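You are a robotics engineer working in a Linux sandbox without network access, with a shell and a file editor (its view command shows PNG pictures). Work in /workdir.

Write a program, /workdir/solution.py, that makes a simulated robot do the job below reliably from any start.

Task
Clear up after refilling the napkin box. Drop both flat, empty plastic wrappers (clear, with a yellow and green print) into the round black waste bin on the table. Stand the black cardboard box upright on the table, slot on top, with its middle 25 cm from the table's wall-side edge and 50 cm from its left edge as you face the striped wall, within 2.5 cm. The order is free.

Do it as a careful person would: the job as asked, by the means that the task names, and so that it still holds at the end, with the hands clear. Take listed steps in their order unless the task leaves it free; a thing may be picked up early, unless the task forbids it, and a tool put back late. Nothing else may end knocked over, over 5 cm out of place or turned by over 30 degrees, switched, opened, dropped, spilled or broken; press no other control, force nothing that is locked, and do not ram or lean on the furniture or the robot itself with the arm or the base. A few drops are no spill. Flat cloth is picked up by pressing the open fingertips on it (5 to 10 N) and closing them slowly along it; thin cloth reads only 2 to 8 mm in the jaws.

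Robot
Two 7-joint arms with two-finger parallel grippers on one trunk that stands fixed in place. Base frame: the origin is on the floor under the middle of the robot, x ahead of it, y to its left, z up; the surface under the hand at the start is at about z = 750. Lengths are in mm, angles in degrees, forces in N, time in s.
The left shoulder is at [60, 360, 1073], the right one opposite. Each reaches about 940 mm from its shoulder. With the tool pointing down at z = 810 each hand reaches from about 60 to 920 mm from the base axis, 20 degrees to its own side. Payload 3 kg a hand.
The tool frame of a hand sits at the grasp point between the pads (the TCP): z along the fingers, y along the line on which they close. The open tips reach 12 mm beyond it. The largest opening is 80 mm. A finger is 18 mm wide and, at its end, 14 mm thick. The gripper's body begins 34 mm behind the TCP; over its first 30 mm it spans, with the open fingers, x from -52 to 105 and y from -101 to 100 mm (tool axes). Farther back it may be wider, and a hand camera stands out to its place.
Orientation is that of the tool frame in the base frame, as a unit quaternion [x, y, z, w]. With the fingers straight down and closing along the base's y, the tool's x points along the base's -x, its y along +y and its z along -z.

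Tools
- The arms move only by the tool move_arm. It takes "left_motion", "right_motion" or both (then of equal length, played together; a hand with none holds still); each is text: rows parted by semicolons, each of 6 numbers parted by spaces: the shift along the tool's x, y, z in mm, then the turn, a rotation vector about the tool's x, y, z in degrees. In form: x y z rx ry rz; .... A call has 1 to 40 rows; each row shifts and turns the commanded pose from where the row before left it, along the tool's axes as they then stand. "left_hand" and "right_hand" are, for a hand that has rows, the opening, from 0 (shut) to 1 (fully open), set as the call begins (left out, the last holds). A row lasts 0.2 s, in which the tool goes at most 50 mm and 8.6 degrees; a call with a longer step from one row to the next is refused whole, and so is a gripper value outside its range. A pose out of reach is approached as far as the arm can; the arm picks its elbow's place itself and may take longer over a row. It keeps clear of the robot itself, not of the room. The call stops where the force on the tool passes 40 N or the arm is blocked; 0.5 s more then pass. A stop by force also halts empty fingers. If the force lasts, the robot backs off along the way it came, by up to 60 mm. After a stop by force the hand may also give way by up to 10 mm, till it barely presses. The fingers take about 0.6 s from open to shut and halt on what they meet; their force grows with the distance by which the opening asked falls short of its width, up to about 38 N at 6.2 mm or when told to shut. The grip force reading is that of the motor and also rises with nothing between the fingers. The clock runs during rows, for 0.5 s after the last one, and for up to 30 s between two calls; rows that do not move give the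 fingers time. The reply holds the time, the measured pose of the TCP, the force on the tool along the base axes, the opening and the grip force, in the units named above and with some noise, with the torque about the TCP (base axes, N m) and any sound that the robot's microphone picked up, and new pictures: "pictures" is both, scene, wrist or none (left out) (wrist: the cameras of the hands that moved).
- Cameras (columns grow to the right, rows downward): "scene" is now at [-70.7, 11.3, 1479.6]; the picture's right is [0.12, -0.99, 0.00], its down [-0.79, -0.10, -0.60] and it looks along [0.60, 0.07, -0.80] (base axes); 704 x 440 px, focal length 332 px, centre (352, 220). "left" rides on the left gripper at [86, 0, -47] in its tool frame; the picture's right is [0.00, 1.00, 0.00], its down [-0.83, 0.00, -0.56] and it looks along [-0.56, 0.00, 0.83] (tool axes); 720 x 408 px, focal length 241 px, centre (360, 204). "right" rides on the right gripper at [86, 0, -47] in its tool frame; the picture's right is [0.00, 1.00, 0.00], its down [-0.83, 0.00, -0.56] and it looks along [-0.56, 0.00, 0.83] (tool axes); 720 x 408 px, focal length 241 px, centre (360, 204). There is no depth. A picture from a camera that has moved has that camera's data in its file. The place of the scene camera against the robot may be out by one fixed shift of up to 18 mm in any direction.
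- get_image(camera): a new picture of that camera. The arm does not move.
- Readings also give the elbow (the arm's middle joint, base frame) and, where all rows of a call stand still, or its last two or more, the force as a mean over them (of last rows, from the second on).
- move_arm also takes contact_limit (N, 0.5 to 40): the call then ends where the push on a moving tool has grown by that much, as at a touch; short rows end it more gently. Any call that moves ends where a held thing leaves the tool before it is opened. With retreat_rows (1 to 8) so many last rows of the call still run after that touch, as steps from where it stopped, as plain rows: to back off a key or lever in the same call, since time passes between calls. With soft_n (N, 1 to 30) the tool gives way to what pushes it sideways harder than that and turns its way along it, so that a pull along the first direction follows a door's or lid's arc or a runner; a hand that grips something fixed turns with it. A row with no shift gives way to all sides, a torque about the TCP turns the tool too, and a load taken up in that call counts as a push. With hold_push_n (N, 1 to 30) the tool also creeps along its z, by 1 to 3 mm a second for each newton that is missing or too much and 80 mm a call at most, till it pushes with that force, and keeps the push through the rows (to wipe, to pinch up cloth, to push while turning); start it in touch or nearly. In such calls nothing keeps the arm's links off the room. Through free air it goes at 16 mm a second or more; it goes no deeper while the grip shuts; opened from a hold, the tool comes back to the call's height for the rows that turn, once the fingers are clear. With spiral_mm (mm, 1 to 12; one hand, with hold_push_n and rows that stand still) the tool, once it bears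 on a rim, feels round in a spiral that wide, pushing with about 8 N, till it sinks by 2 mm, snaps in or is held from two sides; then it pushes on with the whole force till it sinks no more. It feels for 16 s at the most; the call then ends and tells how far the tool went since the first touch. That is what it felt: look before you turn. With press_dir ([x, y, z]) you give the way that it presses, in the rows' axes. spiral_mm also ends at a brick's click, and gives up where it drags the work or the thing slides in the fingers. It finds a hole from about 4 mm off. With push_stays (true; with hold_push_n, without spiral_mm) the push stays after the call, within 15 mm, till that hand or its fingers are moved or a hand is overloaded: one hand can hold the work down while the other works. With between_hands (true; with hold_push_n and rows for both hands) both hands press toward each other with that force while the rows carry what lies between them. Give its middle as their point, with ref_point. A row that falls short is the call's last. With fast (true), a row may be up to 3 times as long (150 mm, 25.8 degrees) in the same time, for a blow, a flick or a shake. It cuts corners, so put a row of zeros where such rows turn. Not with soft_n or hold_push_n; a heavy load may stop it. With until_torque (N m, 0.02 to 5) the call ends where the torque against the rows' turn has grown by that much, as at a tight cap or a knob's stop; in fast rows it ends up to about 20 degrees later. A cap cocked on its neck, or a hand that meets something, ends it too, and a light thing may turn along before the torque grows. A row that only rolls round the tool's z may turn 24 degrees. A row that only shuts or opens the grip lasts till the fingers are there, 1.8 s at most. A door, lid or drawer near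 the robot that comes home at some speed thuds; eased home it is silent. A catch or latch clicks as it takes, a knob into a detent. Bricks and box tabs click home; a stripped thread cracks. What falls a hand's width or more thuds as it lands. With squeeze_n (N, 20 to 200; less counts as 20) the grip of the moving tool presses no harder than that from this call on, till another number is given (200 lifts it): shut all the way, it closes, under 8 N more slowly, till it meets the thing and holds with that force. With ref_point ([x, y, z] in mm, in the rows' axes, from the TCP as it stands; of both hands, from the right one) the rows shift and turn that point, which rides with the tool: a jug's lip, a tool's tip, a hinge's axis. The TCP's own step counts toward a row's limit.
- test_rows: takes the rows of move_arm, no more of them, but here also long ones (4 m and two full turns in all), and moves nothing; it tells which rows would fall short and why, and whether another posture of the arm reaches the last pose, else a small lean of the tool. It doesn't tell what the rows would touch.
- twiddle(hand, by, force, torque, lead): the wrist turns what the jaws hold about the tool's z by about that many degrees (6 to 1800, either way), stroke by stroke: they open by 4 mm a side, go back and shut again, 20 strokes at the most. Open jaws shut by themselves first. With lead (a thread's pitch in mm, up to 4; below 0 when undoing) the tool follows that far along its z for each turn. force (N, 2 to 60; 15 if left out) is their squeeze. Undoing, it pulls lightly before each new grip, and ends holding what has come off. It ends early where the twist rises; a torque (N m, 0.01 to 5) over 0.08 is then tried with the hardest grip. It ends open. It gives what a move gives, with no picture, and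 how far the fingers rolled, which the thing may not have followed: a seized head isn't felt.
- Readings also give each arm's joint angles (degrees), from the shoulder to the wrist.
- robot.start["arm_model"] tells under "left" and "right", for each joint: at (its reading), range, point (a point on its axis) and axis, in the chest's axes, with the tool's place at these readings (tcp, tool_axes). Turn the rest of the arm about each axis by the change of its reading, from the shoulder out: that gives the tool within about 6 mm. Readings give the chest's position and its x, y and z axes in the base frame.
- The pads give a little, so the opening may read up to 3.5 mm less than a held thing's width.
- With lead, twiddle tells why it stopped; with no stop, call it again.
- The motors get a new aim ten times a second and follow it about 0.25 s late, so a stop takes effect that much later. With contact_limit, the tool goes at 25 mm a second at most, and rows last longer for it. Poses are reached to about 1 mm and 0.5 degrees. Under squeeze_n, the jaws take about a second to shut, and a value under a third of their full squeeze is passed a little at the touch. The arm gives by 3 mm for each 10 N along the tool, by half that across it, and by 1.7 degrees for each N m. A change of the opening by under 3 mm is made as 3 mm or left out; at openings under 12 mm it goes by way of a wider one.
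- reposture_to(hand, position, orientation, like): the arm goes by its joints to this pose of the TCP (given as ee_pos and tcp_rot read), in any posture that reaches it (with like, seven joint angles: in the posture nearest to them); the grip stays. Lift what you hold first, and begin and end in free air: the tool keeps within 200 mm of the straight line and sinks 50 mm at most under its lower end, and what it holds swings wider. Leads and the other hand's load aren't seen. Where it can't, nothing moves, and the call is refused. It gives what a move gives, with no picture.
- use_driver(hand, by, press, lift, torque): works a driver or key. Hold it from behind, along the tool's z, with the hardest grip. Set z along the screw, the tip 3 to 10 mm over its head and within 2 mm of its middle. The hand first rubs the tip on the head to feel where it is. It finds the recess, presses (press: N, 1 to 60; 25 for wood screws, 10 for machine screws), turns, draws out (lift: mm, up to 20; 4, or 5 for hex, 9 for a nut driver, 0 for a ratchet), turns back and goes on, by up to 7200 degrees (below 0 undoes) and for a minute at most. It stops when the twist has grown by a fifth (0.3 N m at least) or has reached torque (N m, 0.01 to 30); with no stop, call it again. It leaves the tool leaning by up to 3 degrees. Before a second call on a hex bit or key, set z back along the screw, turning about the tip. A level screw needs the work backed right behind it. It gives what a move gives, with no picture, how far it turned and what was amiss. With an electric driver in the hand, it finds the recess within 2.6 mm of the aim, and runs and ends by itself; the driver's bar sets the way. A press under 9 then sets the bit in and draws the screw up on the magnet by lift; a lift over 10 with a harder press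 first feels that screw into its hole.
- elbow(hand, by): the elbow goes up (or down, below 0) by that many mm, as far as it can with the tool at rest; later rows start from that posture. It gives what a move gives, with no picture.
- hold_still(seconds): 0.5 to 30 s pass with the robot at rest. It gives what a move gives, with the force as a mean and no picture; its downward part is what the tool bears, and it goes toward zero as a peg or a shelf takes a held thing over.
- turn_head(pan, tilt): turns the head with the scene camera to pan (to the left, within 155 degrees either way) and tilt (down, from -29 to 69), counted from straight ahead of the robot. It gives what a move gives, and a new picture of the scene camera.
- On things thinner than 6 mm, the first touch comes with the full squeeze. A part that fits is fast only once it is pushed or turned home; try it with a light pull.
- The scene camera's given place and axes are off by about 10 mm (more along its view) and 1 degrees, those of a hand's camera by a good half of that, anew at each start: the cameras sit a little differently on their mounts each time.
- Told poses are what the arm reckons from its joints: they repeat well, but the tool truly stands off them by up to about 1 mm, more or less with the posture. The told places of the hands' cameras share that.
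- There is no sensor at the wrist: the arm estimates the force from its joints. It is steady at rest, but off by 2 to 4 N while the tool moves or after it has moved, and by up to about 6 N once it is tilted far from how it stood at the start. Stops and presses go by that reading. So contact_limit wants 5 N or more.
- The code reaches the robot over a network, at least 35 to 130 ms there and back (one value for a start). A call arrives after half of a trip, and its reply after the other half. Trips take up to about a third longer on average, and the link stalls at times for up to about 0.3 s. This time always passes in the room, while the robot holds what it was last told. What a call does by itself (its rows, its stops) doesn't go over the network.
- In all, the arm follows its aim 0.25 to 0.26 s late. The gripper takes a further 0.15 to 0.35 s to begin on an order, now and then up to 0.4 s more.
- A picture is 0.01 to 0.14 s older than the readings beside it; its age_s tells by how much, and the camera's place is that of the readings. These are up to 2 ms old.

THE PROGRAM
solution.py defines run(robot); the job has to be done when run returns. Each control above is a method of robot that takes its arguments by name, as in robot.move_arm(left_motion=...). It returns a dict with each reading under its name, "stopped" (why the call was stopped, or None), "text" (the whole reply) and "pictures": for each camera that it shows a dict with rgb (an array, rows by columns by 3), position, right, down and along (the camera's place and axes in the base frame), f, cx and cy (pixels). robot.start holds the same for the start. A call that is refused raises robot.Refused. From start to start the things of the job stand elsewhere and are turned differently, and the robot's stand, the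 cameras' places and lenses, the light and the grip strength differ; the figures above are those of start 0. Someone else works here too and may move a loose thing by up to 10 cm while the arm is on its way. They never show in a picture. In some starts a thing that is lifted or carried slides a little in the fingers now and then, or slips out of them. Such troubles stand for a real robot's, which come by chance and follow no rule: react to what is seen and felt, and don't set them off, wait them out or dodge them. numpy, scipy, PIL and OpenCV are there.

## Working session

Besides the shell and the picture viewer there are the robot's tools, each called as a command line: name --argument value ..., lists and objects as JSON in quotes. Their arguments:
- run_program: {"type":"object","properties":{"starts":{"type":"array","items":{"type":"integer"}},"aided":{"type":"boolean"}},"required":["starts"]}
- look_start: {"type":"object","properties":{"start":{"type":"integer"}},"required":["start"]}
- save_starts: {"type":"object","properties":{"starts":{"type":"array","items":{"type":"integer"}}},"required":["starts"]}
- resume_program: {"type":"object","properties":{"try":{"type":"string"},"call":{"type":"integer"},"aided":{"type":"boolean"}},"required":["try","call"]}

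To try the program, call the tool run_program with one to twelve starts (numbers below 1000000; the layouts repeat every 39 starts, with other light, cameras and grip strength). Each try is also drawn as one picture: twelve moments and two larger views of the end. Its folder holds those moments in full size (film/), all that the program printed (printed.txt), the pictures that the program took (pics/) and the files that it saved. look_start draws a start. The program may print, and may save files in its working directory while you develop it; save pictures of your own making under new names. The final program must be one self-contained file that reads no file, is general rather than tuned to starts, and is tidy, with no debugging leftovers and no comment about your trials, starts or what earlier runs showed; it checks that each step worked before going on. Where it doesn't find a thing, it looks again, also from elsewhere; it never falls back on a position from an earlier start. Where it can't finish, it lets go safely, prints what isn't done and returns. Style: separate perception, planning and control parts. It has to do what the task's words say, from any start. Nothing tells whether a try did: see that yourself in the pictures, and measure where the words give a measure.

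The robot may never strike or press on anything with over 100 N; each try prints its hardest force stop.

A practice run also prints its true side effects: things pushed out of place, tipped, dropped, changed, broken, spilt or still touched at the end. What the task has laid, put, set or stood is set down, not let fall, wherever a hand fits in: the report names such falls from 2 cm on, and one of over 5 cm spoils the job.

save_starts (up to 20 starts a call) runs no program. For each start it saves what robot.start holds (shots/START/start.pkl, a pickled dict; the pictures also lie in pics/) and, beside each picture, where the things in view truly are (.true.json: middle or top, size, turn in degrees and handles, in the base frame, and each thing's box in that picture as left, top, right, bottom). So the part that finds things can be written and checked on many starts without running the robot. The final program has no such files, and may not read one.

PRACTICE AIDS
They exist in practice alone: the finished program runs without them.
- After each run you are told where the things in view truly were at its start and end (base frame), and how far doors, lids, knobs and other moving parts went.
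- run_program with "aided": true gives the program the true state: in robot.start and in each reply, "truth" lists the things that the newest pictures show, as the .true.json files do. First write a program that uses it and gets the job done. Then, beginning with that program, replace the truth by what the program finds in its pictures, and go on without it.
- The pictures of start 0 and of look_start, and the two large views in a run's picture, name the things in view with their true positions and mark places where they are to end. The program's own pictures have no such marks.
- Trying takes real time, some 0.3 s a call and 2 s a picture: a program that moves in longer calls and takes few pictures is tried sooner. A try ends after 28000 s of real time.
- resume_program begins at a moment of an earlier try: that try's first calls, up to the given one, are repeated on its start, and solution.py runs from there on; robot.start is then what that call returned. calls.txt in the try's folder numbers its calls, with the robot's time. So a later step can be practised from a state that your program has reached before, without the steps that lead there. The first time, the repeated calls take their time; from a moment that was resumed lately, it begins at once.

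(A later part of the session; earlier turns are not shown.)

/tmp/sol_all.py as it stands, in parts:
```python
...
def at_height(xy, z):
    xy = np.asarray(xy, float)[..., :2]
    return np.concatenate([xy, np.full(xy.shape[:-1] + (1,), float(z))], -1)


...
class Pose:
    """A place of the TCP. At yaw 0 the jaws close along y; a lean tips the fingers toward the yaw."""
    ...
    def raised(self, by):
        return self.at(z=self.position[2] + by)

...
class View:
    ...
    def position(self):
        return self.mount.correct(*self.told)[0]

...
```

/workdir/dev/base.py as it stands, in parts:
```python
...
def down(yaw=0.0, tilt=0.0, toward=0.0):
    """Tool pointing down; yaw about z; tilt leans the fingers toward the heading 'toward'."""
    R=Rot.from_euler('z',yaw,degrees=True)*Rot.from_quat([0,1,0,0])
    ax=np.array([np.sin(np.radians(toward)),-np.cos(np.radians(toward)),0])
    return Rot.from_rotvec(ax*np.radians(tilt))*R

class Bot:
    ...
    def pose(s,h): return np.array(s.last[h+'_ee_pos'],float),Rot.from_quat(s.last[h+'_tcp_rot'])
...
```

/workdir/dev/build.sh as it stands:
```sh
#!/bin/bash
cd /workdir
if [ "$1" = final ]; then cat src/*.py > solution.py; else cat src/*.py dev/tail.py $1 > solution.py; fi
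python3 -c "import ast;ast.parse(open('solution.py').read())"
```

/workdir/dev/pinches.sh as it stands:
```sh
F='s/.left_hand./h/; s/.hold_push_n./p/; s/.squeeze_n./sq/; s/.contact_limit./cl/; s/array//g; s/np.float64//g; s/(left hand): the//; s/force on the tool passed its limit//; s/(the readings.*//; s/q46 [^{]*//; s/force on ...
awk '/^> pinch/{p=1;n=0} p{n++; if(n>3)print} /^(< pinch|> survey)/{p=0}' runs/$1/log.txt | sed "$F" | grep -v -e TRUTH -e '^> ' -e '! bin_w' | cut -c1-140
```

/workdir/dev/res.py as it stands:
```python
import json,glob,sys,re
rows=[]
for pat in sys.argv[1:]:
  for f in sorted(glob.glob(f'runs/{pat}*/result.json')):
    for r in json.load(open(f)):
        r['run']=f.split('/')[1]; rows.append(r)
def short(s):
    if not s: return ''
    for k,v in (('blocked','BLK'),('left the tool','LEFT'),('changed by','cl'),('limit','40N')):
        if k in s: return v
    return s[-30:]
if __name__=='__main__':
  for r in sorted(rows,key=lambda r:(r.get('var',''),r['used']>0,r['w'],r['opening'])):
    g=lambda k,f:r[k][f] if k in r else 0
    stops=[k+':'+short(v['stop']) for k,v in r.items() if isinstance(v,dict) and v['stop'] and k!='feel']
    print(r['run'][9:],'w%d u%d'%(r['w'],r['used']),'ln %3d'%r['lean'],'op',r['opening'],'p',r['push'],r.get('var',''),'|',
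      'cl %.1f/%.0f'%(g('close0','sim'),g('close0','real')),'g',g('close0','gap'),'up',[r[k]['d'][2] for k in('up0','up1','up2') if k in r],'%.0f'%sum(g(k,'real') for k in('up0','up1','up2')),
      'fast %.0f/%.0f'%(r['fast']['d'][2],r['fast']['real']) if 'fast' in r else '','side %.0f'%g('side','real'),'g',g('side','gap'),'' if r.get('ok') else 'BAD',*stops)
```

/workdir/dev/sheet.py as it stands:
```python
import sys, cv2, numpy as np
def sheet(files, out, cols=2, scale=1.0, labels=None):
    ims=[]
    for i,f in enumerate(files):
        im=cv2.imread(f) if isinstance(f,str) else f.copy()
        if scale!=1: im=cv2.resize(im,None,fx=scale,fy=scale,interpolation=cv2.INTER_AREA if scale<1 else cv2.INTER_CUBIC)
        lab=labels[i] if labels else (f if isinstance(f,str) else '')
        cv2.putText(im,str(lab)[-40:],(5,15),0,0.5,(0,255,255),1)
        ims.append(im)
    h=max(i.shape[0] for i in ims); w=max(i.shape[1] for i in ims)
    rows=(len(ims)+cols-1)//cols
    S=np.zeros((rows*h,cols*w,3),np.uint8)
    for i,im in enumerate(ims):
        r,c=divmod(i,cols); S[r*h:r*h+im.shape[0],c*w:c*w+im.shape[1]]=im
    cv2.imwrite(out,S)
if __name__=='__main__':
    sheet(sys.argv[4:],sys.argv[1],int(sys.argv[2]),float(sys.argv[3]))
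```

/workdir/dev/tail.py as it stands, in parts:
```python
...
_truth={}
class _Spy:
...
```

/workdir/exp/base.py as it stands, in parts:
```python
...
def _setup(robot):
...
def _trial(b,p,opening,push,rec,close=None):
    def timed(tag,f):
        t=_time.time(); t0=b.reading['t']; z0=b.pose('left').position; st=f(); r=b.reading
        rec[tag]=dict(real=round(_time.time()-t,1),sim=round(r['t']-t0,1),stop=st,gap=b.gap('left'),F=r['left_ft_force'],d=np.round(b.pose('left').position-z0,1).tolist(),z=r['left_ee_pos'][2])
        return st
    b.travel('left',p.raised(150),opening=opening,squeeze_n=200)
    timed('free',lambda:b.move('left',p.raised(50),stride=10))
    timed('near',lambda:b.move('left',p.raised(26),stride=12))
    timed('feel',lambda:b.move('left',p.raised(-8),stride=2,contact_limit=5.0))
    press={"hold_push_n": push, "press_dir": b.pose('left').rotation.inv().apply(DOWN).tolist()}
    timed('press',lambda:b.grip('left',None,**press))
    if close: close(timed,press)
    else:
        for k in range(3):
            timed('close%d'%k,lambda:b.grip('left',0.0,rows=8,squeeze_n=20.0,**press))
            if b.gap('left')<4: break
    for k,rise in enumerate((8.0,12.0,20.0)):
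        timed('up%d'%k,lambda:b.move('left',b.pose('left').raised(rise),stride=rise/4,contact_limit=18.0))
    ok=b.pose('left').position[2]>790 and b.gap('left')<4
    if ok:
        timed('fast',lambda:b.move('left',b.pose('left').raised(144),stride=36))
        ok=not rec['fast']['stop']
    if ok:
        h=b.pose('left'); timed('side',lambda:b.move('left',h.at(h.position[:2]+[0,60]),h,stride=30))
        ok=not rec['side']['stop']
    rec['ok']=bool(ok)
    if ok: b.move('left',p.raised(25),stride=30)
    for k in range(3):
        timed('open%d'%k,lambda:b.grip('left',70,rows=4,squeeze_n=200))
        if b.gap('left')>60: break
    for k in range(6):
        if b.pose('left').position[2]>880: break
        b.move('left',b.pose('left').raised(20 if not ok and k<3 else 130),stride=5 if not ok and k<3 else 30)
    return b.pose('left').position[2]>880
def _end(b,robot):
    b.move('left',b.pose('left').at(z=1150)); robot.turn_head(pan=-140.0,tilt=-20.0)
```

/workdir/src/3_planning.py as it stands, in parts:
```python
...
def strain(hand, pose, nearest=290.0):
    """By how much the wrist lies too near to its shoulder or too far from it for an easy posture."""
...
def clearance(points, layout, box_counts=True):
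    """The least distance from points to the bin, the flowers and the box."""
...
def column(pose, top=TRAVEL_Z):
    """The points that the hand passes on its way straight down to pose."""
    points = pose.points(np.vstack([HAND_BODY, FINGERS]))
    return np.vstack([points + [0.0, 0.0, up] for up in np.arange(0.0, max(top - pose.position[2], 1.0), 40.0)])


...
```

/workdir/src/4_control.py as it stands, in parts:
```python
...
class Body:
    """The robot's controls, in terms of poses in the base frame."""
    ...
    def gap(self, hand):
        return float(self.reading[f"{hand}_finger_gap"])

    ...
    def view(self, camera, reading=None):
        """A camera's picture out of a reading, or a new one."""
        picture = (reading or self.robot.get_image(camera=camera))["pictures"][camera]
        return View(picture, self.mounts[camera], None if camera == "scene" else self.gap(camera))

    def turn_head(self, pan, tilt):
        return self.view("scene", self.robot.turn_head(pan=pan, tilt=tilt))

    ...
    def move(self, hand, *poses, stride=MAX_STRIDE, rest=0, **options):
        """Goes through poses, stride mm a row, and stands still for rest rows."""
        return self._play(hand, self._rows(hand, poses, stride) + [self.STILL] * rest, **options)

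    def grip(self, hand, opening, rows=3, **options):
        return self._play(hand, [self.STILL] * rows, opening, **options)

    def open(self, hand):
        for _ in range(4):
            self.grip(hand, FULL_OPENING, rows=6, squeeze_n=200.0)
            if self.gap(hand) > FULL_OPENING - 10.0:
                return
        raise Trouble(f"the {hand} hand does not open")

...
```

```bash
cd /workdir && sed -i "s/key=lambda r:(r\['used'\],r\['w'\],r\['opening'\])/key=lambda r:(r.get('var',''),r['used']>0,r['w'],r['opening'])/; s/'off %4.0f %4.0f'%tuple(r\['off'\]),'yaw %3.0f'%r\['yaw'\],//; s/'feel %.0f'%g('feel','real'),//" dev/res.py && python3 dev/res.py 032
```

```text
1016 w0 u0 ln -24 op 80 p 5.0 g12r3 | cl 4.9/25 g 11.0 up [8.2, 11.6, 20.3] 15 fast 144/8 side 7 g 1.9 
1014 w1 u0 ln -24 op 66 p 5.0 g12r3 | cl 3.1/24 g 11.2 up [7.4, 12.2, 19.5] 16 fast 144/7 side 5 g 1.8 
1018 w1 u0 ln -24 op 66 p 4.0 g12r3 | cl 3.6/16 g 11.5 up [7.8, 11.8, 20.0] 18 fast 144/8 side 6 g 1.9 
1019 w1 u0 ln -24 op 66 p 5.0 g12r3 | cl 3.5/24 g 12.0 up [7.5, 12.4, 19.2] 15 fast 144/7 side 6 g 1.6 
1014 w0 u1 ln -24 op 80 p 5.0 g12r3 | cl 3.5/17 g 11.2 up [7.0, 12.3, 19.6] 17 fast 145/6 side 4 g 2.1 
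1018 w0 u2 ln -16 op 80 p 4.0 g12r3 | cl 4.2/13 g 11.8 up [8.3, 12.1, 20.2] 25 fast 143/6 side 11 g 1.9 
1013 w1 u2 ln   0 op 80 p 5.0 g12r3 | cl 5.1/18 g 12.0 up [7.5, 11.9, 19.9] 40 fast 144/12 side 8 g 2.1 
1013 w0 u0 ln -16 op 66 p 4.0 g12r8 | cl 3.6/17 g 10.6 up [8.3, 11.1, 19.8] 19 fast 144/7 side 8 g 1.8 
1017 w0 u1 ln  -8 op 66 p 5.0 g12r8 | cl 2.9/7 g 10.8 up [7.9, 11.9, 21.3] 10 fast 143/3 side 4 g 2.1 
1018 w0 u1 ln -30 op 66 p 4.0 g12r8 | cl 3.6/14 g 11.8 up [9.1, 11.4, 20.2] 22 fast 143/7 side 8 g 2.2 
1019 w0 u2 ln   0 op 80 p 4.0 g12r8 | cl 3.9/14 g 11.6 up [7.7, 12.2, 19.9] 15 fast 145/5 side 5 g 2.0 
1014 w1 u2 ln -30 op 66 p 5.0 g12r8 | cl 3.1/10 g 10.5 up [7.8, 11.6, 20.5] 14 fast 144/5 side 4 g 2.1 
1016 w1 u2 ln -24 op 66 p 4.0 g12r8 | cl 4.2/12 g 12.2 up [7.7, 12.5, 19.7] 18 fast 144/6 side 7 g 2.1 
1016 w1 u0 ln -16 op 66 p 4.0 g20r3 | cl 3.7/24 g 19.4 up [8.0, 12.2, 19.2] 15 fast 144/5 side 6 g 1.9 
1014 w0 u2 ln -30 op 80 p 4.0 g20r3 | cl 3.6/12 g 18.9 up [7.1, 12.5, 19.8] 18 fast 144/10 side 8 g 2.1 
1016 w0 u1 ln   0 op 80 p 4.0 g20r3 | cl 4.6/12 g 18.2 up [7.1, 12.2, 20.2] 11 fast 144/4 side 4 g 2.1 
1019 w1 u1 ln -24 op 66 p 4.0 g20r3 | cl 3.1/8 g 20.0 up [7.7, 12.0, 20.3] 10 fast 143/3 side 3 g 2.0 
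1019 w1 u2 ln -30 op 66 p 5.0 g20r3 | cl 3.2/10 g 19.0 up [7.3, 12.1, 20.2] 12 fast 144/6 side 5 g 2.0 
1013 w1 u1 ln  -8 op 80 p 5.0 g20r3 | cl 3.9/14 g 19.1 up [7.4, 12.2, 20.3] 9 fast 144/4 side 4 g 2.1 
1014 w1 u1 ln -16 op 80 p 4.0 g20r3 | cl 3.4/10 g 18.5 up [8.1, 12.2, 19.8] 9 fast 144/4 side 3 g 1.8 
1016 w1 u1 ln -30 op 80 p 5.0 g20r3 | cl 5.0/12 g 19.0 up [7.6, 12.3, 19.0] 14 fast 145/6 side 5 g 1.9 
1018 w0 u0 ln  -8 op 66 p 5.0 g20r8 | cl 3.4/15 g 18.9 up [7.8, 12.3, 19.5] 17 fast 145/6 side 10 g 1.9 
1015 w1 u0 ln -24 op 66 p 5.0 g20r8 | cl 2.6/19 g 19.2 up [8.2, 12.3, 19.7] 16 fast 144/7 side 5 g 1.8 
1013 w0 u2 ln   0 op 80 p 5.0 g20r8 | cl 3.9/14 g 18.4 up [8.3, 11.5, 20.2] 19 fast 144/7 side 5 g 2.1 
1015 w0 u2 ln -30 op 80 p 4.0 g20r8 | cl 2.9/8 g 19.2 up [7.8, 12.1, 20.2] 18 fast 144/5 side 5 g 2.1 
1012 w1 u1 ln -24 op 66 p 4.0 g20r8 | cl 2.8/10 g 19.6 up [7.8, 11.9, 19.9] 15 fast 144/5 side 5 g 2.2 
1015 w1 u1 ln -24 op 80 p 5.0 g20r8 | cl 2.8/8 g 18.6 up [7.6, 11.8, 20.3] 10 fast 144/3 side 3 g 1.8 
1018 w1 u2 ln -24 op 80 p 5.0 g20r8 | cl 4.8/13 g 18.1 up [8.4, 11.1, 20.3] 14 fast 144/7 side 5 g 1.9 
1012 w0 u0 ln -24 op 80 p 4.0 g30r3 | cl 3.7/18 g 28.1 up [7.1, 12.3, 19.9] 20 fast 144/6 side 6 g 1.9 
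1017 w0 u0 ln  -8 op 80 p 5.0 g30r3 | cl 3.3/19 g 30.2 up [7.3, 12.0, 21.1] 16 fast 144/6 side 9 g 1.9 
1019 w0 u0 ln  -8 op 80 p 4.0 g30r3 | cl 6.0/30 g 30.2 up [7.5, 12.2, 19.5] 18 fast 145/5 side 5 g 1.6 
1012 w1 u0 ln -24 op 80 p 4.0 g30r3 | cl 3.7/17 g 29.6 up [7.8, 11.8, 20.4] 17 fast 143/8 side 5 g 1.9 
1017 w0 u2 ln   0 op 66 p 4.0 g30r3 | cl 2.7/5 g 30.2 up [7.4, 11.7, 21.0] 17 fast 144/7 side 6 g 2.3 
1019 w0 u1 ln -30 op 66 p 4.0 g30r3 | cl 3.6/13 g 28.2 up [7.7, 12.2, 19.8] 16 fast 144/6 side 5 g 1.6 
1012 w0 u1 ln  -8 op 80 p 4.0 g30r3 | cl 3.5/7 g 30.3 up [7.3, 12.7, 19.8] 25 fast 144/5 side 6 g 2.2 
1012 w0 u2 ln -30 op 80 p 5.0 g30r3 | cl 3.8/13 g 30.3 up [8.0, 11.4, 19.7] 20 fast 145/6 side 6 g 2.2 
1012 w1 u2 ln -30 op 66 p 5.0 g30r3 | cl 2.6/8 g 28.1 up [7.6, 11.5, 20.4] 9 fast 144/3 side 3 g 1.9 
1015 w1 u2 ln -30 op 80 p 5.0 g30r3 | cl 2.6/9 g 28.5 up [8.0, 11.8, 19.7] 14 fast 144/7 side 5 g 1.8 
1015 w0 u0 ln  -8 op 66 p 5.0 g30r8 | cl 2.3/10 g 28.5 up [8.1, 12.1, 20.3] 16 fast 144/5 side 6 g 1.5 
1014 w0 u0 ln -16 op 80 p 5.0 g30r8 | cl 2.9/20 g 29.0 up [7.1, 12.1, 19.5] 17 fast 144/6 side 9 g 1.8  close0:LEFT rise:LEFT
1017 w1 u0 ln -30 op 66 p 5.0 g30r8 | cl 2.6/21 g 40.3 up [1.9, 2.1, 1.7] 30  side 0 g 0 BAD rise:LEFT up1:LEFT up2:cl
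1013 w1 u0 ln  -8 op 80 p 5.0 g30r8 | cl 4.1/31 g 29.0 up [8.2, 11.9, 20.5] 17 fast 144/5 side 6 g 1.6 
1013 w0 u1 ln  -8 op 80 p 5.0 g30r8 | cl 3.6/15 g 28.3 up [7.1, 12.7, 20.3] 17 fast 143/4 side 4 g 2.1 
1015 w0 u1 ln   0 op 80 p 5.0 g30r8 | cl 2.8/10 g 28.8 up [7.2, 12.3, 19.9] 13 fast 144/4 side 3 g 1.8 
1016 w0 u2 ln -16 op 80 p 4.0 g30r8 | cl 4.0/16 g 28.6 up [7.7, 11.7, 20.1] 15 fast 144/6 side 6 g 2.1 
1018 w1 u1 ln -24 op 66 p 5.0 g30r8 | cl 2.9/6 g 29.2 up [7.5, 11.9, 20.6] 9 fast 144/3 side 3 g 1.9 
```

```bash
cd /workdir && grep -n -B8 -A14 -m1 -E "left the tool" runs/032_start1017/log.txt | sed 's/q46 [^{]*//; s/left_hand/h/; s/hold_push_n/p/; s/contact_limit/cl/; s/squeeze_n/sq/' | cut -c1-230; python3 -c "
import json
print([ {k:v for k,v in r.items() if not isinstance(v,dict)} for r in json.load(open('runs/032_start1017/result.json'))][1])"; grep -B2 -A2 "left the tool" runs/032_start1014/log.txt | cut -c1-330
```

```text
24-  16 t30.6 left [571.2, 489.4, 916.6] F [-0.6, 0.9, 0.0] gap 69.9 {}  
25-  17 t34.7 left [337.4, 465.5, 912.6] F [-0.9, 0.6, 0.6] gap 65.9 {'sq': 200, 'h': 0.825}  
26-  18 t37.5 left [337.6, 466.4, 812.1] F [0.2, -0.1, 2.2] gap 65.9 {}  
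27-  19 t38.6 left [336.9, 467.0, 787.7] F [0.3, 0.7, 2.0] gap 65.9 {}  
28-  20 t41.7 left [337.7, 466.3, 766.4] F [0.5, 1.0, 1.9] gap 65.9 {'cl': 5.0} stopped in row 13 (left hand): the force on the tool changed by as much as was asked; the commanded pose now l 
29-  21 t42.9 left [338.0, 466.4, 766.3] F [0.8, 1.1, 1.6] gap 65.9 {'p': 5.0}  
30-  22 t45.5 left [337.7, 466.7, 766.4] F [-0.6, 5.1, 5.2] gap 40.3 {'sq': 20.0, 'p': 5.0, 'h': 0.375}  
31-      TRUTH spare 12-napkin pack wrapper [359.0, 481.0, 760.0]   778.0
32:  23 t46.9 left [334.5, 465.2, 769.1] F [1.7, 1.4, 0.1] gap 30.8 {} stopped in row 4 (left hand): the held thing left the tool; the commanded pose is now the measured one 
33-  24 t49.8 left [334.3, 465.1, 769.3] F [0.8, 1.6, 1.9] gap 20.5 {'sq': 20.0, 'h': 0.0}  
34-  25 t50.7 left [334.5, 465.1, 769.3] F [0.4, 1.7, 2.0] gap 19.6 {'sq': 20.0, 'h': 0.0}  
35-  26 t52.0 left [332.1, 464.6, 771.2] F [2.0, -0.4, 0.6] gap 11.4 {'cl': 18.0}  
36-  27 t52.9 left [330.0, 464.3, 773.3] F [1.6, 2.9, -1.1] gap 8.0 {'cl': 18.0} stopped in row 1 (left hand): the held thing left the tool; the commanded pose is now the measured one 
37-  28 t55.0 left [327.3, 464.7, 775.0] F [3.1, -1.8, 1.3] gap 1.9 {'cl': 18.0} stopped in row 4 (left hand): the force on the tool changed by as much as was asked; the commanded pose now li 
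38-  29 t57.5 left [325.5, 464.7, 776.1] F [1.3, 1.5, -0.6] gap 69.2 {'sq': 200, 'h': 0.875}  
39-  30 t58.8 left [322.9, 464.8, 778.2] F [0.8, 0.9, -0.2] gap 69.5 {}  
40-  31 t60.6 left [311.6, 464.3, 785.9] F [1.0, 0.8, 0.0] gap 69.5 {} stopped in row 4 (left hand): the force on the tool passed its limit at 40 N (the readings are from after the  
41-  32 t61.9 left [314.1, 464.5, 803.8] F [0.3, 0.2, -0.2] gap 69.5 {}  
42-  33 t63.5 left [313.4, 463.5, 933.7] F [-0.2, 1.1, -0.6] gap 69.5 {}  
43-  34 t67.6 left [586.9, 482.1, 911.1] F [-0.2, 0.1, 1.7] gap 65.5 {'sq': 200, 'h': 0.825}  
44-  35 t70.2 left [586.6, 481.4, 810.9] F [0.2, 0.0, 2.3] gap 65.5 {}  
45-  36 t71.1 left [587.2, 481.6, 789.4] F [-0.8, -0.8, 1.9] gap 65.5 {}  
46-  37 t74.5 left [586.2, 481.6, 765.0] F [-1.0, 0.5, 2.0] gap 65.5 {'cl': 5.0} stopped in row 14 (left hand): the force on the tool changed by as much as was asked; the commanded pose now l 
{'w': 1, 'used': 0, 'off': [-23.4, -12.6], 'yaw': 9.0, 'lean': -30, 'opening': 66, 'push': 5.0, 'var': 'g30r8', 'ok': False}
      TRUTH 36-napkin pack wrapper [591.0, 440.0, 755.0]   775.0
  5 t11.5 left [609.5, 438.1, 765.7] F [0.0, 0.5, 4.2] gap 80.1 q46 [111.4, 2.5, 47.1] {'hold_push_n': 5.0}  
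  6 t14.4 left [609.4, 438.0, 765.8] F [0.6, -0.6, 0.1] gap 29.0 q46 [111.4, 2.4, 47.1] {'squeeze_n': 20.0, 'hold_push_n': 5.0, 'left_hand': 0.375} stopped in row 3 (left hand): the held thing left the tool; the commanded pose is now the measured one 
      TRUTH 36-napkin pack wrapper [593.0, 439.0, 765.0]   796.0
  7 t14.8 left [609.4, 438.0, 765.9] F [0.8, -0.8, -0.4] gap 29.0 q46 [111.4, 2.4, 47.1] {} stopped in row 1 (left hand): the held thing left the tool; the commanded pose is now the measured one 
  8 t17.4 left [609.7, 438.1, 766.2] F [0.4, -0.8, 2.5] gap 1.8 q46 [111.4, 2.4, 47.1] {'squeeze_n': 20.0, 'left_hand': 0.0}  
      TRUTH 36-napkin pack wrapper [594.0, 433.0, 765.0]   798.0
```

```bash
cd /workdir && cat > exp/e9.py <<'EOF'

def run(robot):
    robot=_Spy(robot); b=Body(robot)
    b.view('left')
    robot.turn_head(pan=-140.0,tilt=-20.0)
EOF
dev/build.sh exp/e9.py
```

```text
(no output)
```

resume_program --try "032_start1017" --call 22

```text
start 1017: the program ran to its end; ended at 48 s after 2 calls; force stops 0; side effects: spare wrapper is still touched; picture: runs/033_start1017/film.png
truly, at the start (base frame, mm): spare 12-napkin pack wrapper middle [361.0, 479.0, 753.0]; waste bin middle [479.0, -210.0, 883.0], turned 86.0 degrees; 36-napkin pack wrapper middle [591.0, 490.0, 759.0]; slotted cardboard box middle [560.0, 219.0, 791.0], turned 0.0 degrees; table top [700.0, 121.0, 750.0], turned -90.0 degrees
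truly, at the end (base frame, mm): spare 12-napkin pack wrapper middle [359.0, 484.0, 756.0]; waste bin middle [479.0, -210.0, 883.0], turned 86.0 degrees; 36-napkin pack wrapper middle [588.0, 493.0, 765.0]; slotted cardboard box middle [560.0, 219.0, 791.0], turned 0.0 degrees; table top [700.0, 121.0, 750.0], turned -90.0 degrees; box end flap middle [470.0, 219.0, 792.0], turned to 0.0 degrees (shut 0.0, open 90.0)
truly, parts that move: box end flap turns from 0 (shut) to 90 (open) degrees: 0 at the start, 0 to 0 on the way, 0 at the end
```

resume_program --try "028_start1004" --call 22

```text
start 1004: the program ran to its end; ended at 51 s after 2 calls; force stops 0; side effects: spare wrapper is still touched; picture: runs/034_start1004/film.png
truly, at the start (base frame, mm): spare 12-napkin pack wrapper middle [361.0, 429.0, 753.0]; waste bin middle [512.0, -236.0, 883.0], turned 171.0 degrees; 36-napkin pack wrapper middle [591.0, 440.0, 759.0]; slotted cardboard box middle [409.0, 222.0, 791.0], turned 0.0 degrees; table top [700.0, 71.0, 750.0], turned -90.0 degrees; artificial rose bunch middle [707.0, 6.0, 879.0], turned -90.0 degrees
truly, at the end (base frame, mm): spare 12-napkin pack wrapper middle [364.0, 431.0, 757.0]; waste bin middle [512.0, -236.0, 883.0], turned 171.0 degrees; 36-napkin pack wrapper middle [602.0, 440.0, 759.0]; slotted cardboard box middle [409.0, 222.0, 791.0], turned 0.0 degrees; table top [700.0, 71.0, 750.0], turned -90.0 degrees; box end flap middle [319.0, 222.0, 792.0], turned to 0.0 degrees (shut 0.0, open 90.0)
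truly, parts that move: box end flap turns from 0 (shut) to 90 (open) degrees: 0 at the start, 0 to 0 on the way, 0 at the end
```

resume_program --try "032_start1012" --call 22

```text
start 1012: the program ran to its end; ended at 52 s after 2 calls; force stops 0; side effects: spare wrapper is still touched; picture: runs/035_start1012/film.png
truly, at the start (base frame, mm): spare 12-napkin pack wrapper middle [361.0, 379.0, 753.0]; waste bin middle [499.0, -183.0, 883.0], turned -30.0 degrees; 36-napkin pack wrapper middle [591.0, 390.0, 759.0]; slotted cardboard box middle [348.0, 139.0, 791.0], turned 0.0 degrees; table top [700.0, 21.0, 750.0], turned -90.0 degrees
truly, at the end (base frame, mm): spare 12-napkin pack wrapper middle [363.0, 382.0, 756.0]; waste bin middle [499.0, -183.0, 883.0], turned -30.0 degrees; 36-napkin pack wrapper middle [589.0, 379.0, 765.0]; slotted cardboard box middle [348.0, 139.0, 791.0], turned 0.0 degrees
truly, parts that move: box end flap turns from 0 (shut) to 90 (open) degrees: 0 at the start, 0 to 0 on the way, 0 at the end
```

```bash
cd /workdir && python3 dev/sheet.py view/a.png 2 1.0 $(for d in runs/033* runs/034* runs/035*; do ls $d/pics/*left.png | tail -1; done)
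```

```text
(no output)
```

View /workdir/view/a.png

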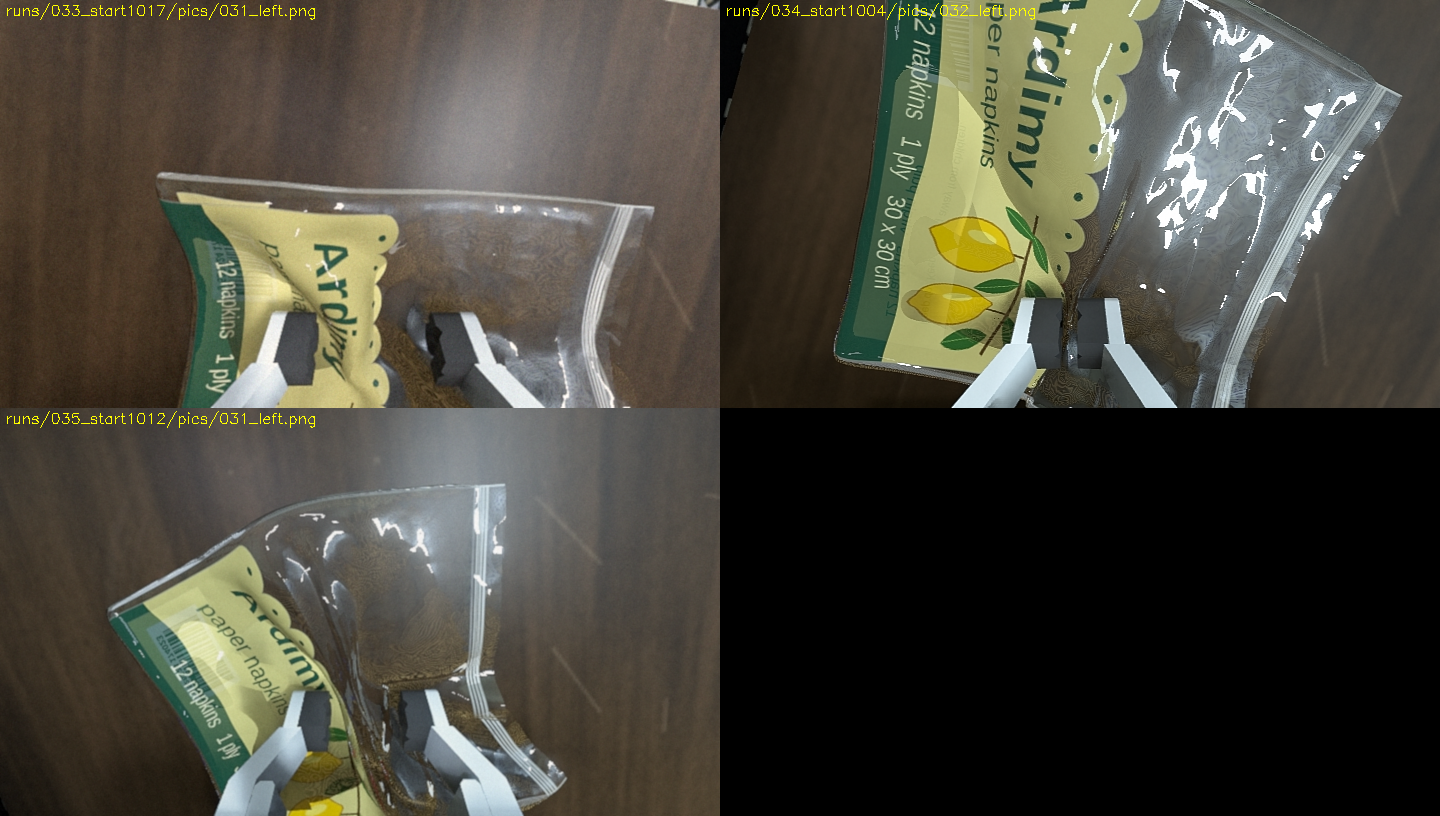

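```bash
cd /workdir && python3 - <<'EOF'
import json,glob
f=sorted(glob.glob('shots/*/pics/*scene.true.json'))[0]
d=json.load(open(f))
for t in (d if isinstance(d,list) else d.get('things',d)):
    if 'wrapper' in t['name']: print(t)
EOF
python3 - <<'EOF'
base=open('/workdir/exp/base.py').read()
base=base.replace("    rec['ok']=bool(ok)\n","    rec['ok']=bool(ok); rec['tcp']=b.pose('left').position.tolist(); rec['true']=[_truth.get(rec['name'])]\n    if ok and not rec['used']: b.view('scene'); b.view('right')\n")
open('/workdir/exp/base.py','w').write(base)
open('/workdir/exp/e12.py','w').write(base+'''
def run(robot):
    robot,b,T,top,rng,L=_setup(robot)
    home=[top+[-109,370],top+[-339,359]]; out=[]; names=['36-napkin pack wrapper','spare 12-napkin pack wrapper']
    try:
      for w in (0,1):
        c=home[w]
        for _ in range(500):
            side=1 if w else rng.choice([1,-1])
            off=np.array([side*rng.uniform(58,74),rng.uniform(-10,10)]); yaw=rng.uniform(-4,4); lean=rng.choice([0,-8,-16])
            p=Pose.down(at_height(c+off,762),yaw,lean)
            if strain('left',p,nearest=305)<5 and clearance(column(p),L)>20: break
        else: continue
        g1=24; rise=4
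        rec=dict(w=w,name=names[w],used=0,off=off.round(1).tolist(),yaw=round(yaw,1),lean=lean,opening=rng.choice([66,80]),push=4.5,var=f'edge{off[0]:.0f}')
        out.append(rec)
        def close(timed,press):
            timed('close0',lambda:b.grip('left',g1,rows=3,squeeze_n=20.0,**press))
            b.view('left')
            timed('rise',lambda:b.move('left',b.pose('left').raised(rise),stride=2))
            for k in (1,2):
                timed('close%d'%k,lambda:b.grip('left',0.0,rows=2,squeeze_n=20.0))
                if b.gap('left')<4: break
        free=_trial(b,p,rec['opening'],rec['push'],rec,close)
        _json.dump(out,open('result.json','w'))
        if not free: break
      _end(b,robot)
    except Trouble as e: print(e)
    _json.dump(out,open('result.json','w'))
''')
EOF
dev/build.sh exp/e12.py
```

```text
{'name': 'spare 12-napkin pack wrapper', 'centre': [361.0, 429.0, 753.0], 'corners': [[449.0, 343.0, 754.0], [438.0, 523.0, 753.0], [273.0, 513.0, 754.0], [285.0, 333.0, 754.0]], 'top_z': 760.0, 'box': [173, 214, 258, 272]}
{'name': '36-napkin pack wrapper', 'centre': [591.0, 440.0, 759.0], 'corners': [[682.0, 357.0, 759.0], [683.0, 522.0, 760.0], [503.0, 522.0, 756.0], [503.0, 358.0, 755.0]], 'top_z': 774.0, 'box': [204, 150, 276, 201]}
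```

run_program --starts '[1020,1021,1022,1023,1024,1025,1026,1027,1028,1029,1030,1031]' --aided true

```text
start 1020: the program ran to its end; ended at 69 s after 40 calls; force stops 0; side effects: none; picture: runs/036_start1020/film.png
truly, at the start (base frame, mm): spare 12-napkin pack wrapper middle [361.0, 479.0, 753.0]; waste bin middle [454.0, -130.0, 883.0], turned 171.0 degrees; 36-napkin pack wrapper middle [591.0, 490.0, 759.0]; slotted cardboard box middle [427.0, 107.0, 791.0], turned 0.0 degrees; table top [700.0, 120.0, 750.0], turned -90.0 degrees
truly, at the end (base frame, mm): spare 12-napkin pack wrapper middle [366.0, 474.0, 759.0]; waste bin middle [454.0, -130.0, 883.0], turned 171.0 degrees; 36-napkin pack wrapper middle [607.0, 478.0, 762.0]; slotted cardboard box middle [427.0, 107.0, 791.0], turned 0.0 degrees; table top [700.0, 120.0, 750.0], turned -90.0 degrees
truly, parts that move: box end flap turns from 0 (shut) to 90 (open) degrees: 0 at the start, 0 to 0 on the way, 0 at the end

start 1021: the program ran to its end; ended at 70 s after 40 calls; force stops 0; side effects: none; picture: runs/036_start1021/film.png
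truly, at the start (base frame, mm): spare 12-napkin pack wrapper middle [361.0, 429.0, 753.0]; waste bin middle [370.0, -220.0, 883.0], turned -90.0 degrees; 36-napkin pack wrapper middle [591.0, 440.0, 759.0]; slotted cardboard box middle [413.0, 146.0, 791.0], turned 0.0 degrees; table top [700.0, 70.0, 750.0], turned -90.0 degrees
truly, at the end (base frame, mm): spare 12-napkin pack wrapper middle [362.0, 428.0, 758.0]; waste bin middle [370.0, -220.0, 883.0], turned -90.0 degrees; 36-napkin pack wrapper middle [600.0, 434.0, 763.0]; slotted cardboard box middle [413.0, 146.0, 791.0], turned 0.0 degrees
truly, parts that move: tuck tab turns from 0 (shut) to 80 (open) degrees: 3.1 at the start, 3.1 to 3.1 on the way, 3.1 at the end; box end flap turns from 0 (shut) to 90 (open) degrees: 0 at the start, 0 to 0 on the way, 0 at the end

start 1022: the program ran to its end; ended at 68 s after 40 calls; force stops 0; side effects: none; picture: runs/036_start1022/film.png
truly, at the start (base frame, mm): spare 12-napkin pack wrapper middle [361.0, 379.0, 753.0]; waste bin middle [595.0, -230.0, 883.0], turned 43.0 degrees; 36-napkin pack wrapper middle [591.0, 390.0, 759.0]; slotted cardboard box middle [306.0, 197.0, 791.0], turned 0.0 degrees; table top [700.0, 20.0, 750.0], turned -90.0 degrees
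truly, at the end (base frame, mm): spare 12-napkin pack wrapper middle [367.0, 379.0, 760.0]; waste bin middle [595.0, -230.0, 883.0], turned 43.0 degrees; 36-napkin pack wrapper middle [601.0, 378.0, 760.0]; slotted cardboard box middle [306.0, 197.0, 791.0], turned 0.0 degrees
truly, parts that move: box end flap turns from 0 (shut) to 90 (open) degrees: 0 at the start, 0 to 0 on the way, 0 at the end

start 1023: the program ran to its end; ended at 67 s after 40 calls; force stops 0; side effects: none; picture: runs/036_start1023/film.png
truly, at the start (base frame, mm): spare 12-napkin pack wrapper middle [411.0, 479.0, 753.0]; waste bin middle [667.0, -192.0, 883.0], turned -73.0 degrees; 36-napkin pack wrapper middle [641.0, 490.0, 759.0]; slotted cardboard box middle [709.0, 49.0, 791.0], turned 0.0 degrees; table top [750.0, 121.0, 750.0], turned -90.0 degrees
truly, at the end (base frame, mm): spare 12-napkin pack wrapper middle [421.0, 500.0, 760.0]; waste bin middle [667.0, -192.0, 883.0], turned -73.0 degrees; 36-napkin pack wrapper middle [628.0, 502.0, 762.0]; slotted cardboard box middle [709.0, 49.0, 791.0], turned 0.0 degrees
truly, parts that move: box end flap turns from 0 (shut) to 90 (open) degrees: 0 at the start, 0 to 0 on the way, 0 at the end

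start 1024: the program ran to its end; ended at 68 s after 40 calls; force stops 0; side effects: none; picture: runs/036_start1024/film.png
truly, at the start (base frame, mm): spare 12-napkin pack wrapper middle [361.0, 429.0, 753.0]; waste bin middle [461.0, -224.0, 883.0], turned -91.0 degrees; 36-napkin pack wrapper middle [591.0, 440.0, 759.0]; slotted cardboard box middle [420.0, 35.0, 791.0], turned 0.0 degrees; table top [700.0, 70.0, 750.0], turned -90.0 degrees; artificial rose bunch middle [693.0, 5.0, 879.0], turned -90.0 degrees
truly, at the end (base frame, mm): spare 12-napkin pack wrapper middle [370.0, 423.0, 757.0]; waste bin middle [461.0, -224.0, 883.0], turned -91.0 degrees; 36-napkin pack wrapper middle [603.0, 432.0, 762.0]; slotted cardboard box middle [420.0, 35.0, 791.0], turned 0.0 degrees
truly, parts that move: box end flap turns from 0 (shut) to 90 (open) degrees: 0 at the start, 0 to 0 on the way, 0 at the end

start 1025: the program ran to its end; ended at 67 s after 40 calls; force stops 0; side effects: none; picture: runs/036_start1025/film.png
truly, at the start (base frame, mm): spare 12-napkin pack wrapper middle [361.0, 429.0, 753.0]; waste bin middle [464.0, -210.0, 883.0], turned 173.0 degrees; 36-napkin pack wrapper middle [591.0, 440.0, 759.0]; slotted cardboard box middle [501.0, 15.0, 791.0], turned 0.0 degrees; table top [700.0, 70.0, 750.0], turned -90.0 degrees; artificial rose bunch middle [752.0, 5.0, 879.0], turned -90.0 degrees
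truly, at the end (base frame, mm): spare 12-napkin pack wrapper middle [375.0, 429.0, 759.0]; waste bin middle [464.0, -210.0, 883.0], turned 173.0 degrees; 36-napkin pack wrapper middle [577.0, 441.0, 762.0]; slotted cardboard box middle [501.0, 15.0, 791.0], turned 0.0 degrees; table top [700.0, 70.0, 750.0], turned -90.0 degrees
truly, parts that move: box end flap turns from 0 (shut) to 90 (open) degrees: 0 at the start, 0 to 0 on the way, 0 at the end

start 1026: the program ran to its end; ended at 72 s after 40 calls; force stops 0; side effects: none; picture: runs/036_start1026/film.png
truly, at the start (base frame, mm): spare 12-napkin pack wrapper middle [411.0, 429.0, 753.0]; waste bin middle [568.0, -223.0, 883.0], turned 155.0 degrees; 36-napkin pack wrapper middle [641.0, 440.0, 759.0]; slotted cardboard box middle [598.0, 141.0, 791.0], turned 0.0 degrees; table top [750.0, 70.0, 750.0], turned -90.0 degrees
truly, at the end (base frame, mm): spare 12-napkin pack wrapper middle [422.0, 441.0, 763.0]; waste bin middle [568.0, -223.0, 883.0], turned 155.0 degrees; 36-napkin pack wrapper middle [650.0, 446.0, 763.0]; slotted cardboard box middle [598.0, 141.0, 791.0], turned 0.0 degrees; table top [750.0, 70.0, 750.0], turned -90.0 degrees
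truly, parts that move: box end flap turns from 0 (shut) to 90 (open) degrees: 0 at the start, 0 to 0 on the way, 0 at the end; tuck tab turns from 0 (shut) to 80 (open) degrees: 3.1 at the start, 3.1 to 3.1 on the way, 3.1 at the end

start 1027: the program ran to its end; ended at 71 s after 40 calls; force stops 0; side effects: none; picture: runs/036_start1027/film.png
truly, at the start (base frame, mm): spare 12-napkin pack wrapper middle [361.0, 379.0, 753.0]; waste bin middle [351.0, -270.0, 883.0], turned -90.0 degrees; 36-napkin pack wrapper middle [591.0, 390.0, 759.0]; slotted cardboard box middle [323.0, 24.0, 791.0], turned 0.0 degrees; table top [700.0, 20.0, 750.0], turned -90.0 degrees
truly, at the end (base frame, mm): spare 12-napkin pack wrapper middle [371.0, 383.0, 758.0]; waste bin middle [351.0, -270.0, 883.0], turned -90.0 degrees; 36-napkin pack wrapper middle [578.0, 400.0, 761.0]
truly, parts that move: box end flap turns from 0 (shut) to 90 (open) degrees: 0 at the start, 0 to 0 on the way, 0 at the end

start 1028: the program ran to its end; ended at 76 s after 41 calls; force stops 0; side effects: none; picture: runs/036_start1028/film.png
truly, at the start (base frame, mm): spare 12-napkin pack wrapper middle [361.0, 479.0, 753.0]; waste bin middle [509.0, -54.0, 883.0], turned -160.0 degrees; 36-napkin pack wrapper middle [591.0, 490.0, 759.0]; slotted cardboard box middle [497.0, 282.0, 791.0], turned 0.0 degrees; table top [700.0, 121.0, 750.0], turned -90.0 degrees; tuck tab middle [415.0, 282.0, 829.0], turned to 3.1 degrees (shut 0.0, open 80.0)
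truly, at the end (base frame, mm): spare 12-napkin pack wrapper middle [369.0, 474.0, 759.0]; waste bin middle [509.0, -54.0, 883.0], turned -160.0 degrees; 36-napkin pack wrapper middle [575.0, 497.0, 760.0]; slotted cardboard box middle [497.0, 282.0, 791.0], turned 0.0 degrees; box end flap middle [407.0, 282.0, 792.0], turned to 0.0 degrees (shut 0.0, open 90.0)
truly, parts that move: tuck tab turns from 0 (shut) to 80 (open) degrees: 3.1 at the start, 3.1 to 3.1 on the way, 3.1 at the end; box end flap turns from 0 (shut) to 90 (open) degrees: 0 at the start, 0 to 0 on the way, 0 at the end

start 1029: the program ran to its end; ended at 67 s after 40 calls; force stops 0; side effects: none; picture: runs/036_start1029/film.png
truly, at the start (base frame, mm): spare 12-napkin pack wrapper middle [361.0, 479.0, 753.0]; waste bin middle [343.0, -170.0, 883.0], turned -90.0 degrees; 36-napkin pack wrapper middle [591.0, 490.0, 759.0]; slotted cardboard box middle [266.0, 126.0, 791.0], turned 0.0 degrees; table top [700.0, 120.0, 750.0], turned -90.0 degrees; artificial rose bunch middle [691.0, 55.0, 879.0], turned -90.0 degrees
truly, at the end (base frame, mm): spare 12-napkin pack wrapper middle [365.0, 489.0, 761.0]; waste bin middle [343.0, -170.0, 883.0], turned -90.0 degrees; 36-napkin pack wrapper middle [599.0, 487.0, 764.0]; slotted cardboard box middle [266.0, 126.0, 791.0], turned 0.0 degrees
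truly, parts that move: box end flap turns from 0 (shut) to 90 (open) degrees: 0 at the start, 0 to 0 on the way, 0 at the end

start 1030: the program ran to its end; ended at 69 s after 40 calls; force stops 0; side effects: none; picture: runs/036_start1030/film.png
truly, at the start (base frame, mm): spare 12-napkin pack wrapper middle [361.0, 479.0, 753.0]; waste bin middle [364.0, -170.0, 883.0], turned -90.0 degrees; 36-napkin pack wrapper middle [591.0, 490.0, 759.0]; slotted cardboard box middle [377.0, 32.0, 791.0], turned 0.0 degrees; table top [700.0, 121.0, 750.0], turned -90.0 degrees; artificial rose bunch middle [712.0, 56.0, 879.0], turned -90.0 degrees
truly, at the end (base frame, mm): spare 12-napkin pack wrapper middle [366.0, 479.0, 762.0]; waste bin middle [364.0, -170.0, 883.0], turned -90.0 degrees; 36-napkin pack wrapper middle [582.0, 494.0, 762.0]; slotted cardboard box middle [377.0, 32.0, 791.0], turned 0.0 degrees

start 1031: the program ran to its end; ended at 65 s after 40 calls; force stops 0; side effects: none; picture: runs/036_start1031/film.png
truly, at the start (base frame, mm): spare 12-napkin pack wrapper middle [361.0, 429.0, 753.0]; waste bin middle [465.0, -124.0, 883.0], turned -27.0 degrees; 36-napkin pack wrapper middle [591.0, 440.0, 759.0]; slotted cardboard box middle [334.0, 232.0, 791.0], turned 0.0 degrees; table top [700.0, 70.0, 750.0], turned -90.0 degrees
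truly, at the end (base frame, mm): spare 12-napkin pack wrapper middle [373.0, 433.0, 757.0]; waste bin middle [465.0, -124.0, 883.0], turned -27.0 degrees; 36-napkin pack wrapper middle [580.0, 451.0, 760.0]; slotted cardboard box middle [334.0, 232.0, 791.0], turned 0.0 degrees; table top [700.0, 70.0, 750.0], turned -90.0 degrees
truly, parts that move: box end flap turns from 0 (shut) to 90 (open) degrees: 0 at the start, 0 to 0 on the way, 0 at the end
```

```bash
cd /workdir && sed -i "s/key=lambda r:(r.get('var',''),r\['used'\]>0,r\['w'\],r\['opening'\])/key=lambda r:(r['used']>0,r['w'],r.get('var',''),r['opening'])/" dev/res.py && python3 dev/res.py 036
```

```text
1030 w0 u0 ln   0 op 66 p 4.5 edge-60 | cl 3.5/11 g 21.8 up [7.5, 12.2, 20.0] 15 fast 144/6 side 6 g 1.9 
1023 w0 u0 ln -16 op 80 p 4.5 edge-66 | cl 3.6/13 g 22.8 up [7.2, 12.1, 19.3] 16 fast 144/5 side 10 g 1.9 
1028 w0 u0 ln -16 op 66 p 4.5 edge-70 | cl 3.0/9 g 23.0 up [7.8, 12.0, 19.8] 23 fast 144/10 side 11 g 1.9 
1031 w0 u0 ln   0 op 66 p 4.5 edge-70 | cl 3.1/11 g 24.0 up [7.8, 11.9, 19.5] 14 fast 145/6 side 8 g 1.8 
1027 w0 u0 ln  -8 op 80 p 4.5 edge-71 | cl 4.4/15 g 22.8 up [8.0, 11.9, 20.6] 14 fast 144/5 side 6 g 1.8 
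1025 w0 u0 ln  -8 op 80 p 4.5 edge-73 | cl 3.5/13 g 23.1 up [8.2, 12.4, 20.0] 26 fast 144/10 side 12 g 2.1 
1029 w0 u0 ln -16 op 80 p 4.5 edge60 | cl 3.1/10 g 22.8 up [7.6, 11.7, 20.2] 14 fast 144/4 side 6 g 1.8 
1021 w0 u0 ln -16 op 80 p 4.5 edge62 | cl 3.8/14 g 23.6 up [7.4, 12.3, 19.7] 15 fast 144/4 side 6 g 1.8 
1026 w0 u0 ln   0 op 80 p 4.5 edge64 | cl 4.2/14 g 23.9 up [7.7, 12.3, 20.1] 16 fast 144/6 side 8 g 2.1 
1020 w0 u0 ln -16 op 66 p 4.5 edge73 | cl 2.6/9 g 23.5 up [7.3, 11.8, 20.2] 20 fast 144/4 side 8 g 2.0 
1022 w0 u0 ln   0 op 66 p 4.5 edge73 | cl 2.6/11 g 24.0 up [7.7, 12.2, 19.4] 15 fast 145/4 side 8 g 1.9 
1024 w0 u0 ln  -8 op 66 p 4.5 edge73 | cl 3.3/11 g 21.8 up [7.1, 13.0, 19.6] 14 fast 144/4 side 6 g 2.0 
1024 w1 u0 ln -16 op 66 p 4.5 edge61 | cl 2.8/19 g 22.4 up [7.5, 12.2, 19.9] 15 fast 144/4 side 5 g 1.7 
1028 w1 u0 ln  -8 op 80 p 4.5 edge61 | cl 3.8/22 g 22.4 up [0.2, 0.4, 0.4] 29  side 0 g 0 BAD up2:BLK
1022 w1 u0 ln  -8 op 80 p 4.5 edge64 | cl 3.1/14 g 22.4 up [8.4, 11.5, 20.8] 13 fast 144/4 side 6 g 1.9 
1029 w1 u0 ln -16 op 66 p 4.5 edge66 | cl 2.4/9 g 23.4 up [7.8, 12.3, 19.5] 15 fast 144/6 side 9 g 1.8 
1021 w1 u0 ln -16 op 80 p 4.5 edge66 | cl 3.6/24 g 22.4 up [7.6, 12.1, 20.0] 17 fast 144/4 side 8 g 1.8 
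1026 w1 u0 ln   0 op 80 p 4.5 edge66 | cl 4.4/17 g 22.6 up [8.1, 11.5, 20.3] 31 fast 144/10 side 9 g 1.8 
1030 w1 u0 ln   0 op 80 p 4.5 edge67 | cl 3.2/17 g 23.0 up [8.0, 11.8, 20.2] 20 fast 143/6 side 8 g 1.9 
1027 w1 u0 ln  -8 op 66 p 4.5 edge69 | cl 3.5/15 g 23.1 up [7.4, 11.9, 20.6] 16 fast 144/5 side 6 g 1.8 
1020 w1 u0 ln   0 op 80 p 4.5 edge69 | cl 2.6/11 g 24.1 up [8.1, 12.6, 19.8] 14 fast 144/4 side 6 g 2.0 
1023 w1 u0 ln -16 op 80 p 4.5 edge72 | cl 3.6/13 g 23.0 up [7.6, 11.8, 19.8] 14 fast 145/4 side 5 g 1.9 
1031 w1 u0 ln  -8 op 66 p 4.5 edge73 | cl 2.6/9 g 23.7 up [8.5, 12.1, 20.1] 13 fast 144/5 side 6 g 1.8 
1025 w1 u0 ln -16 op 66 p 4.5 edge74 | cl 2.9/14 g 22.4 up [8.0, 11.1, 19.9] 12 fast 145/4 side 6 g 1.8 
```

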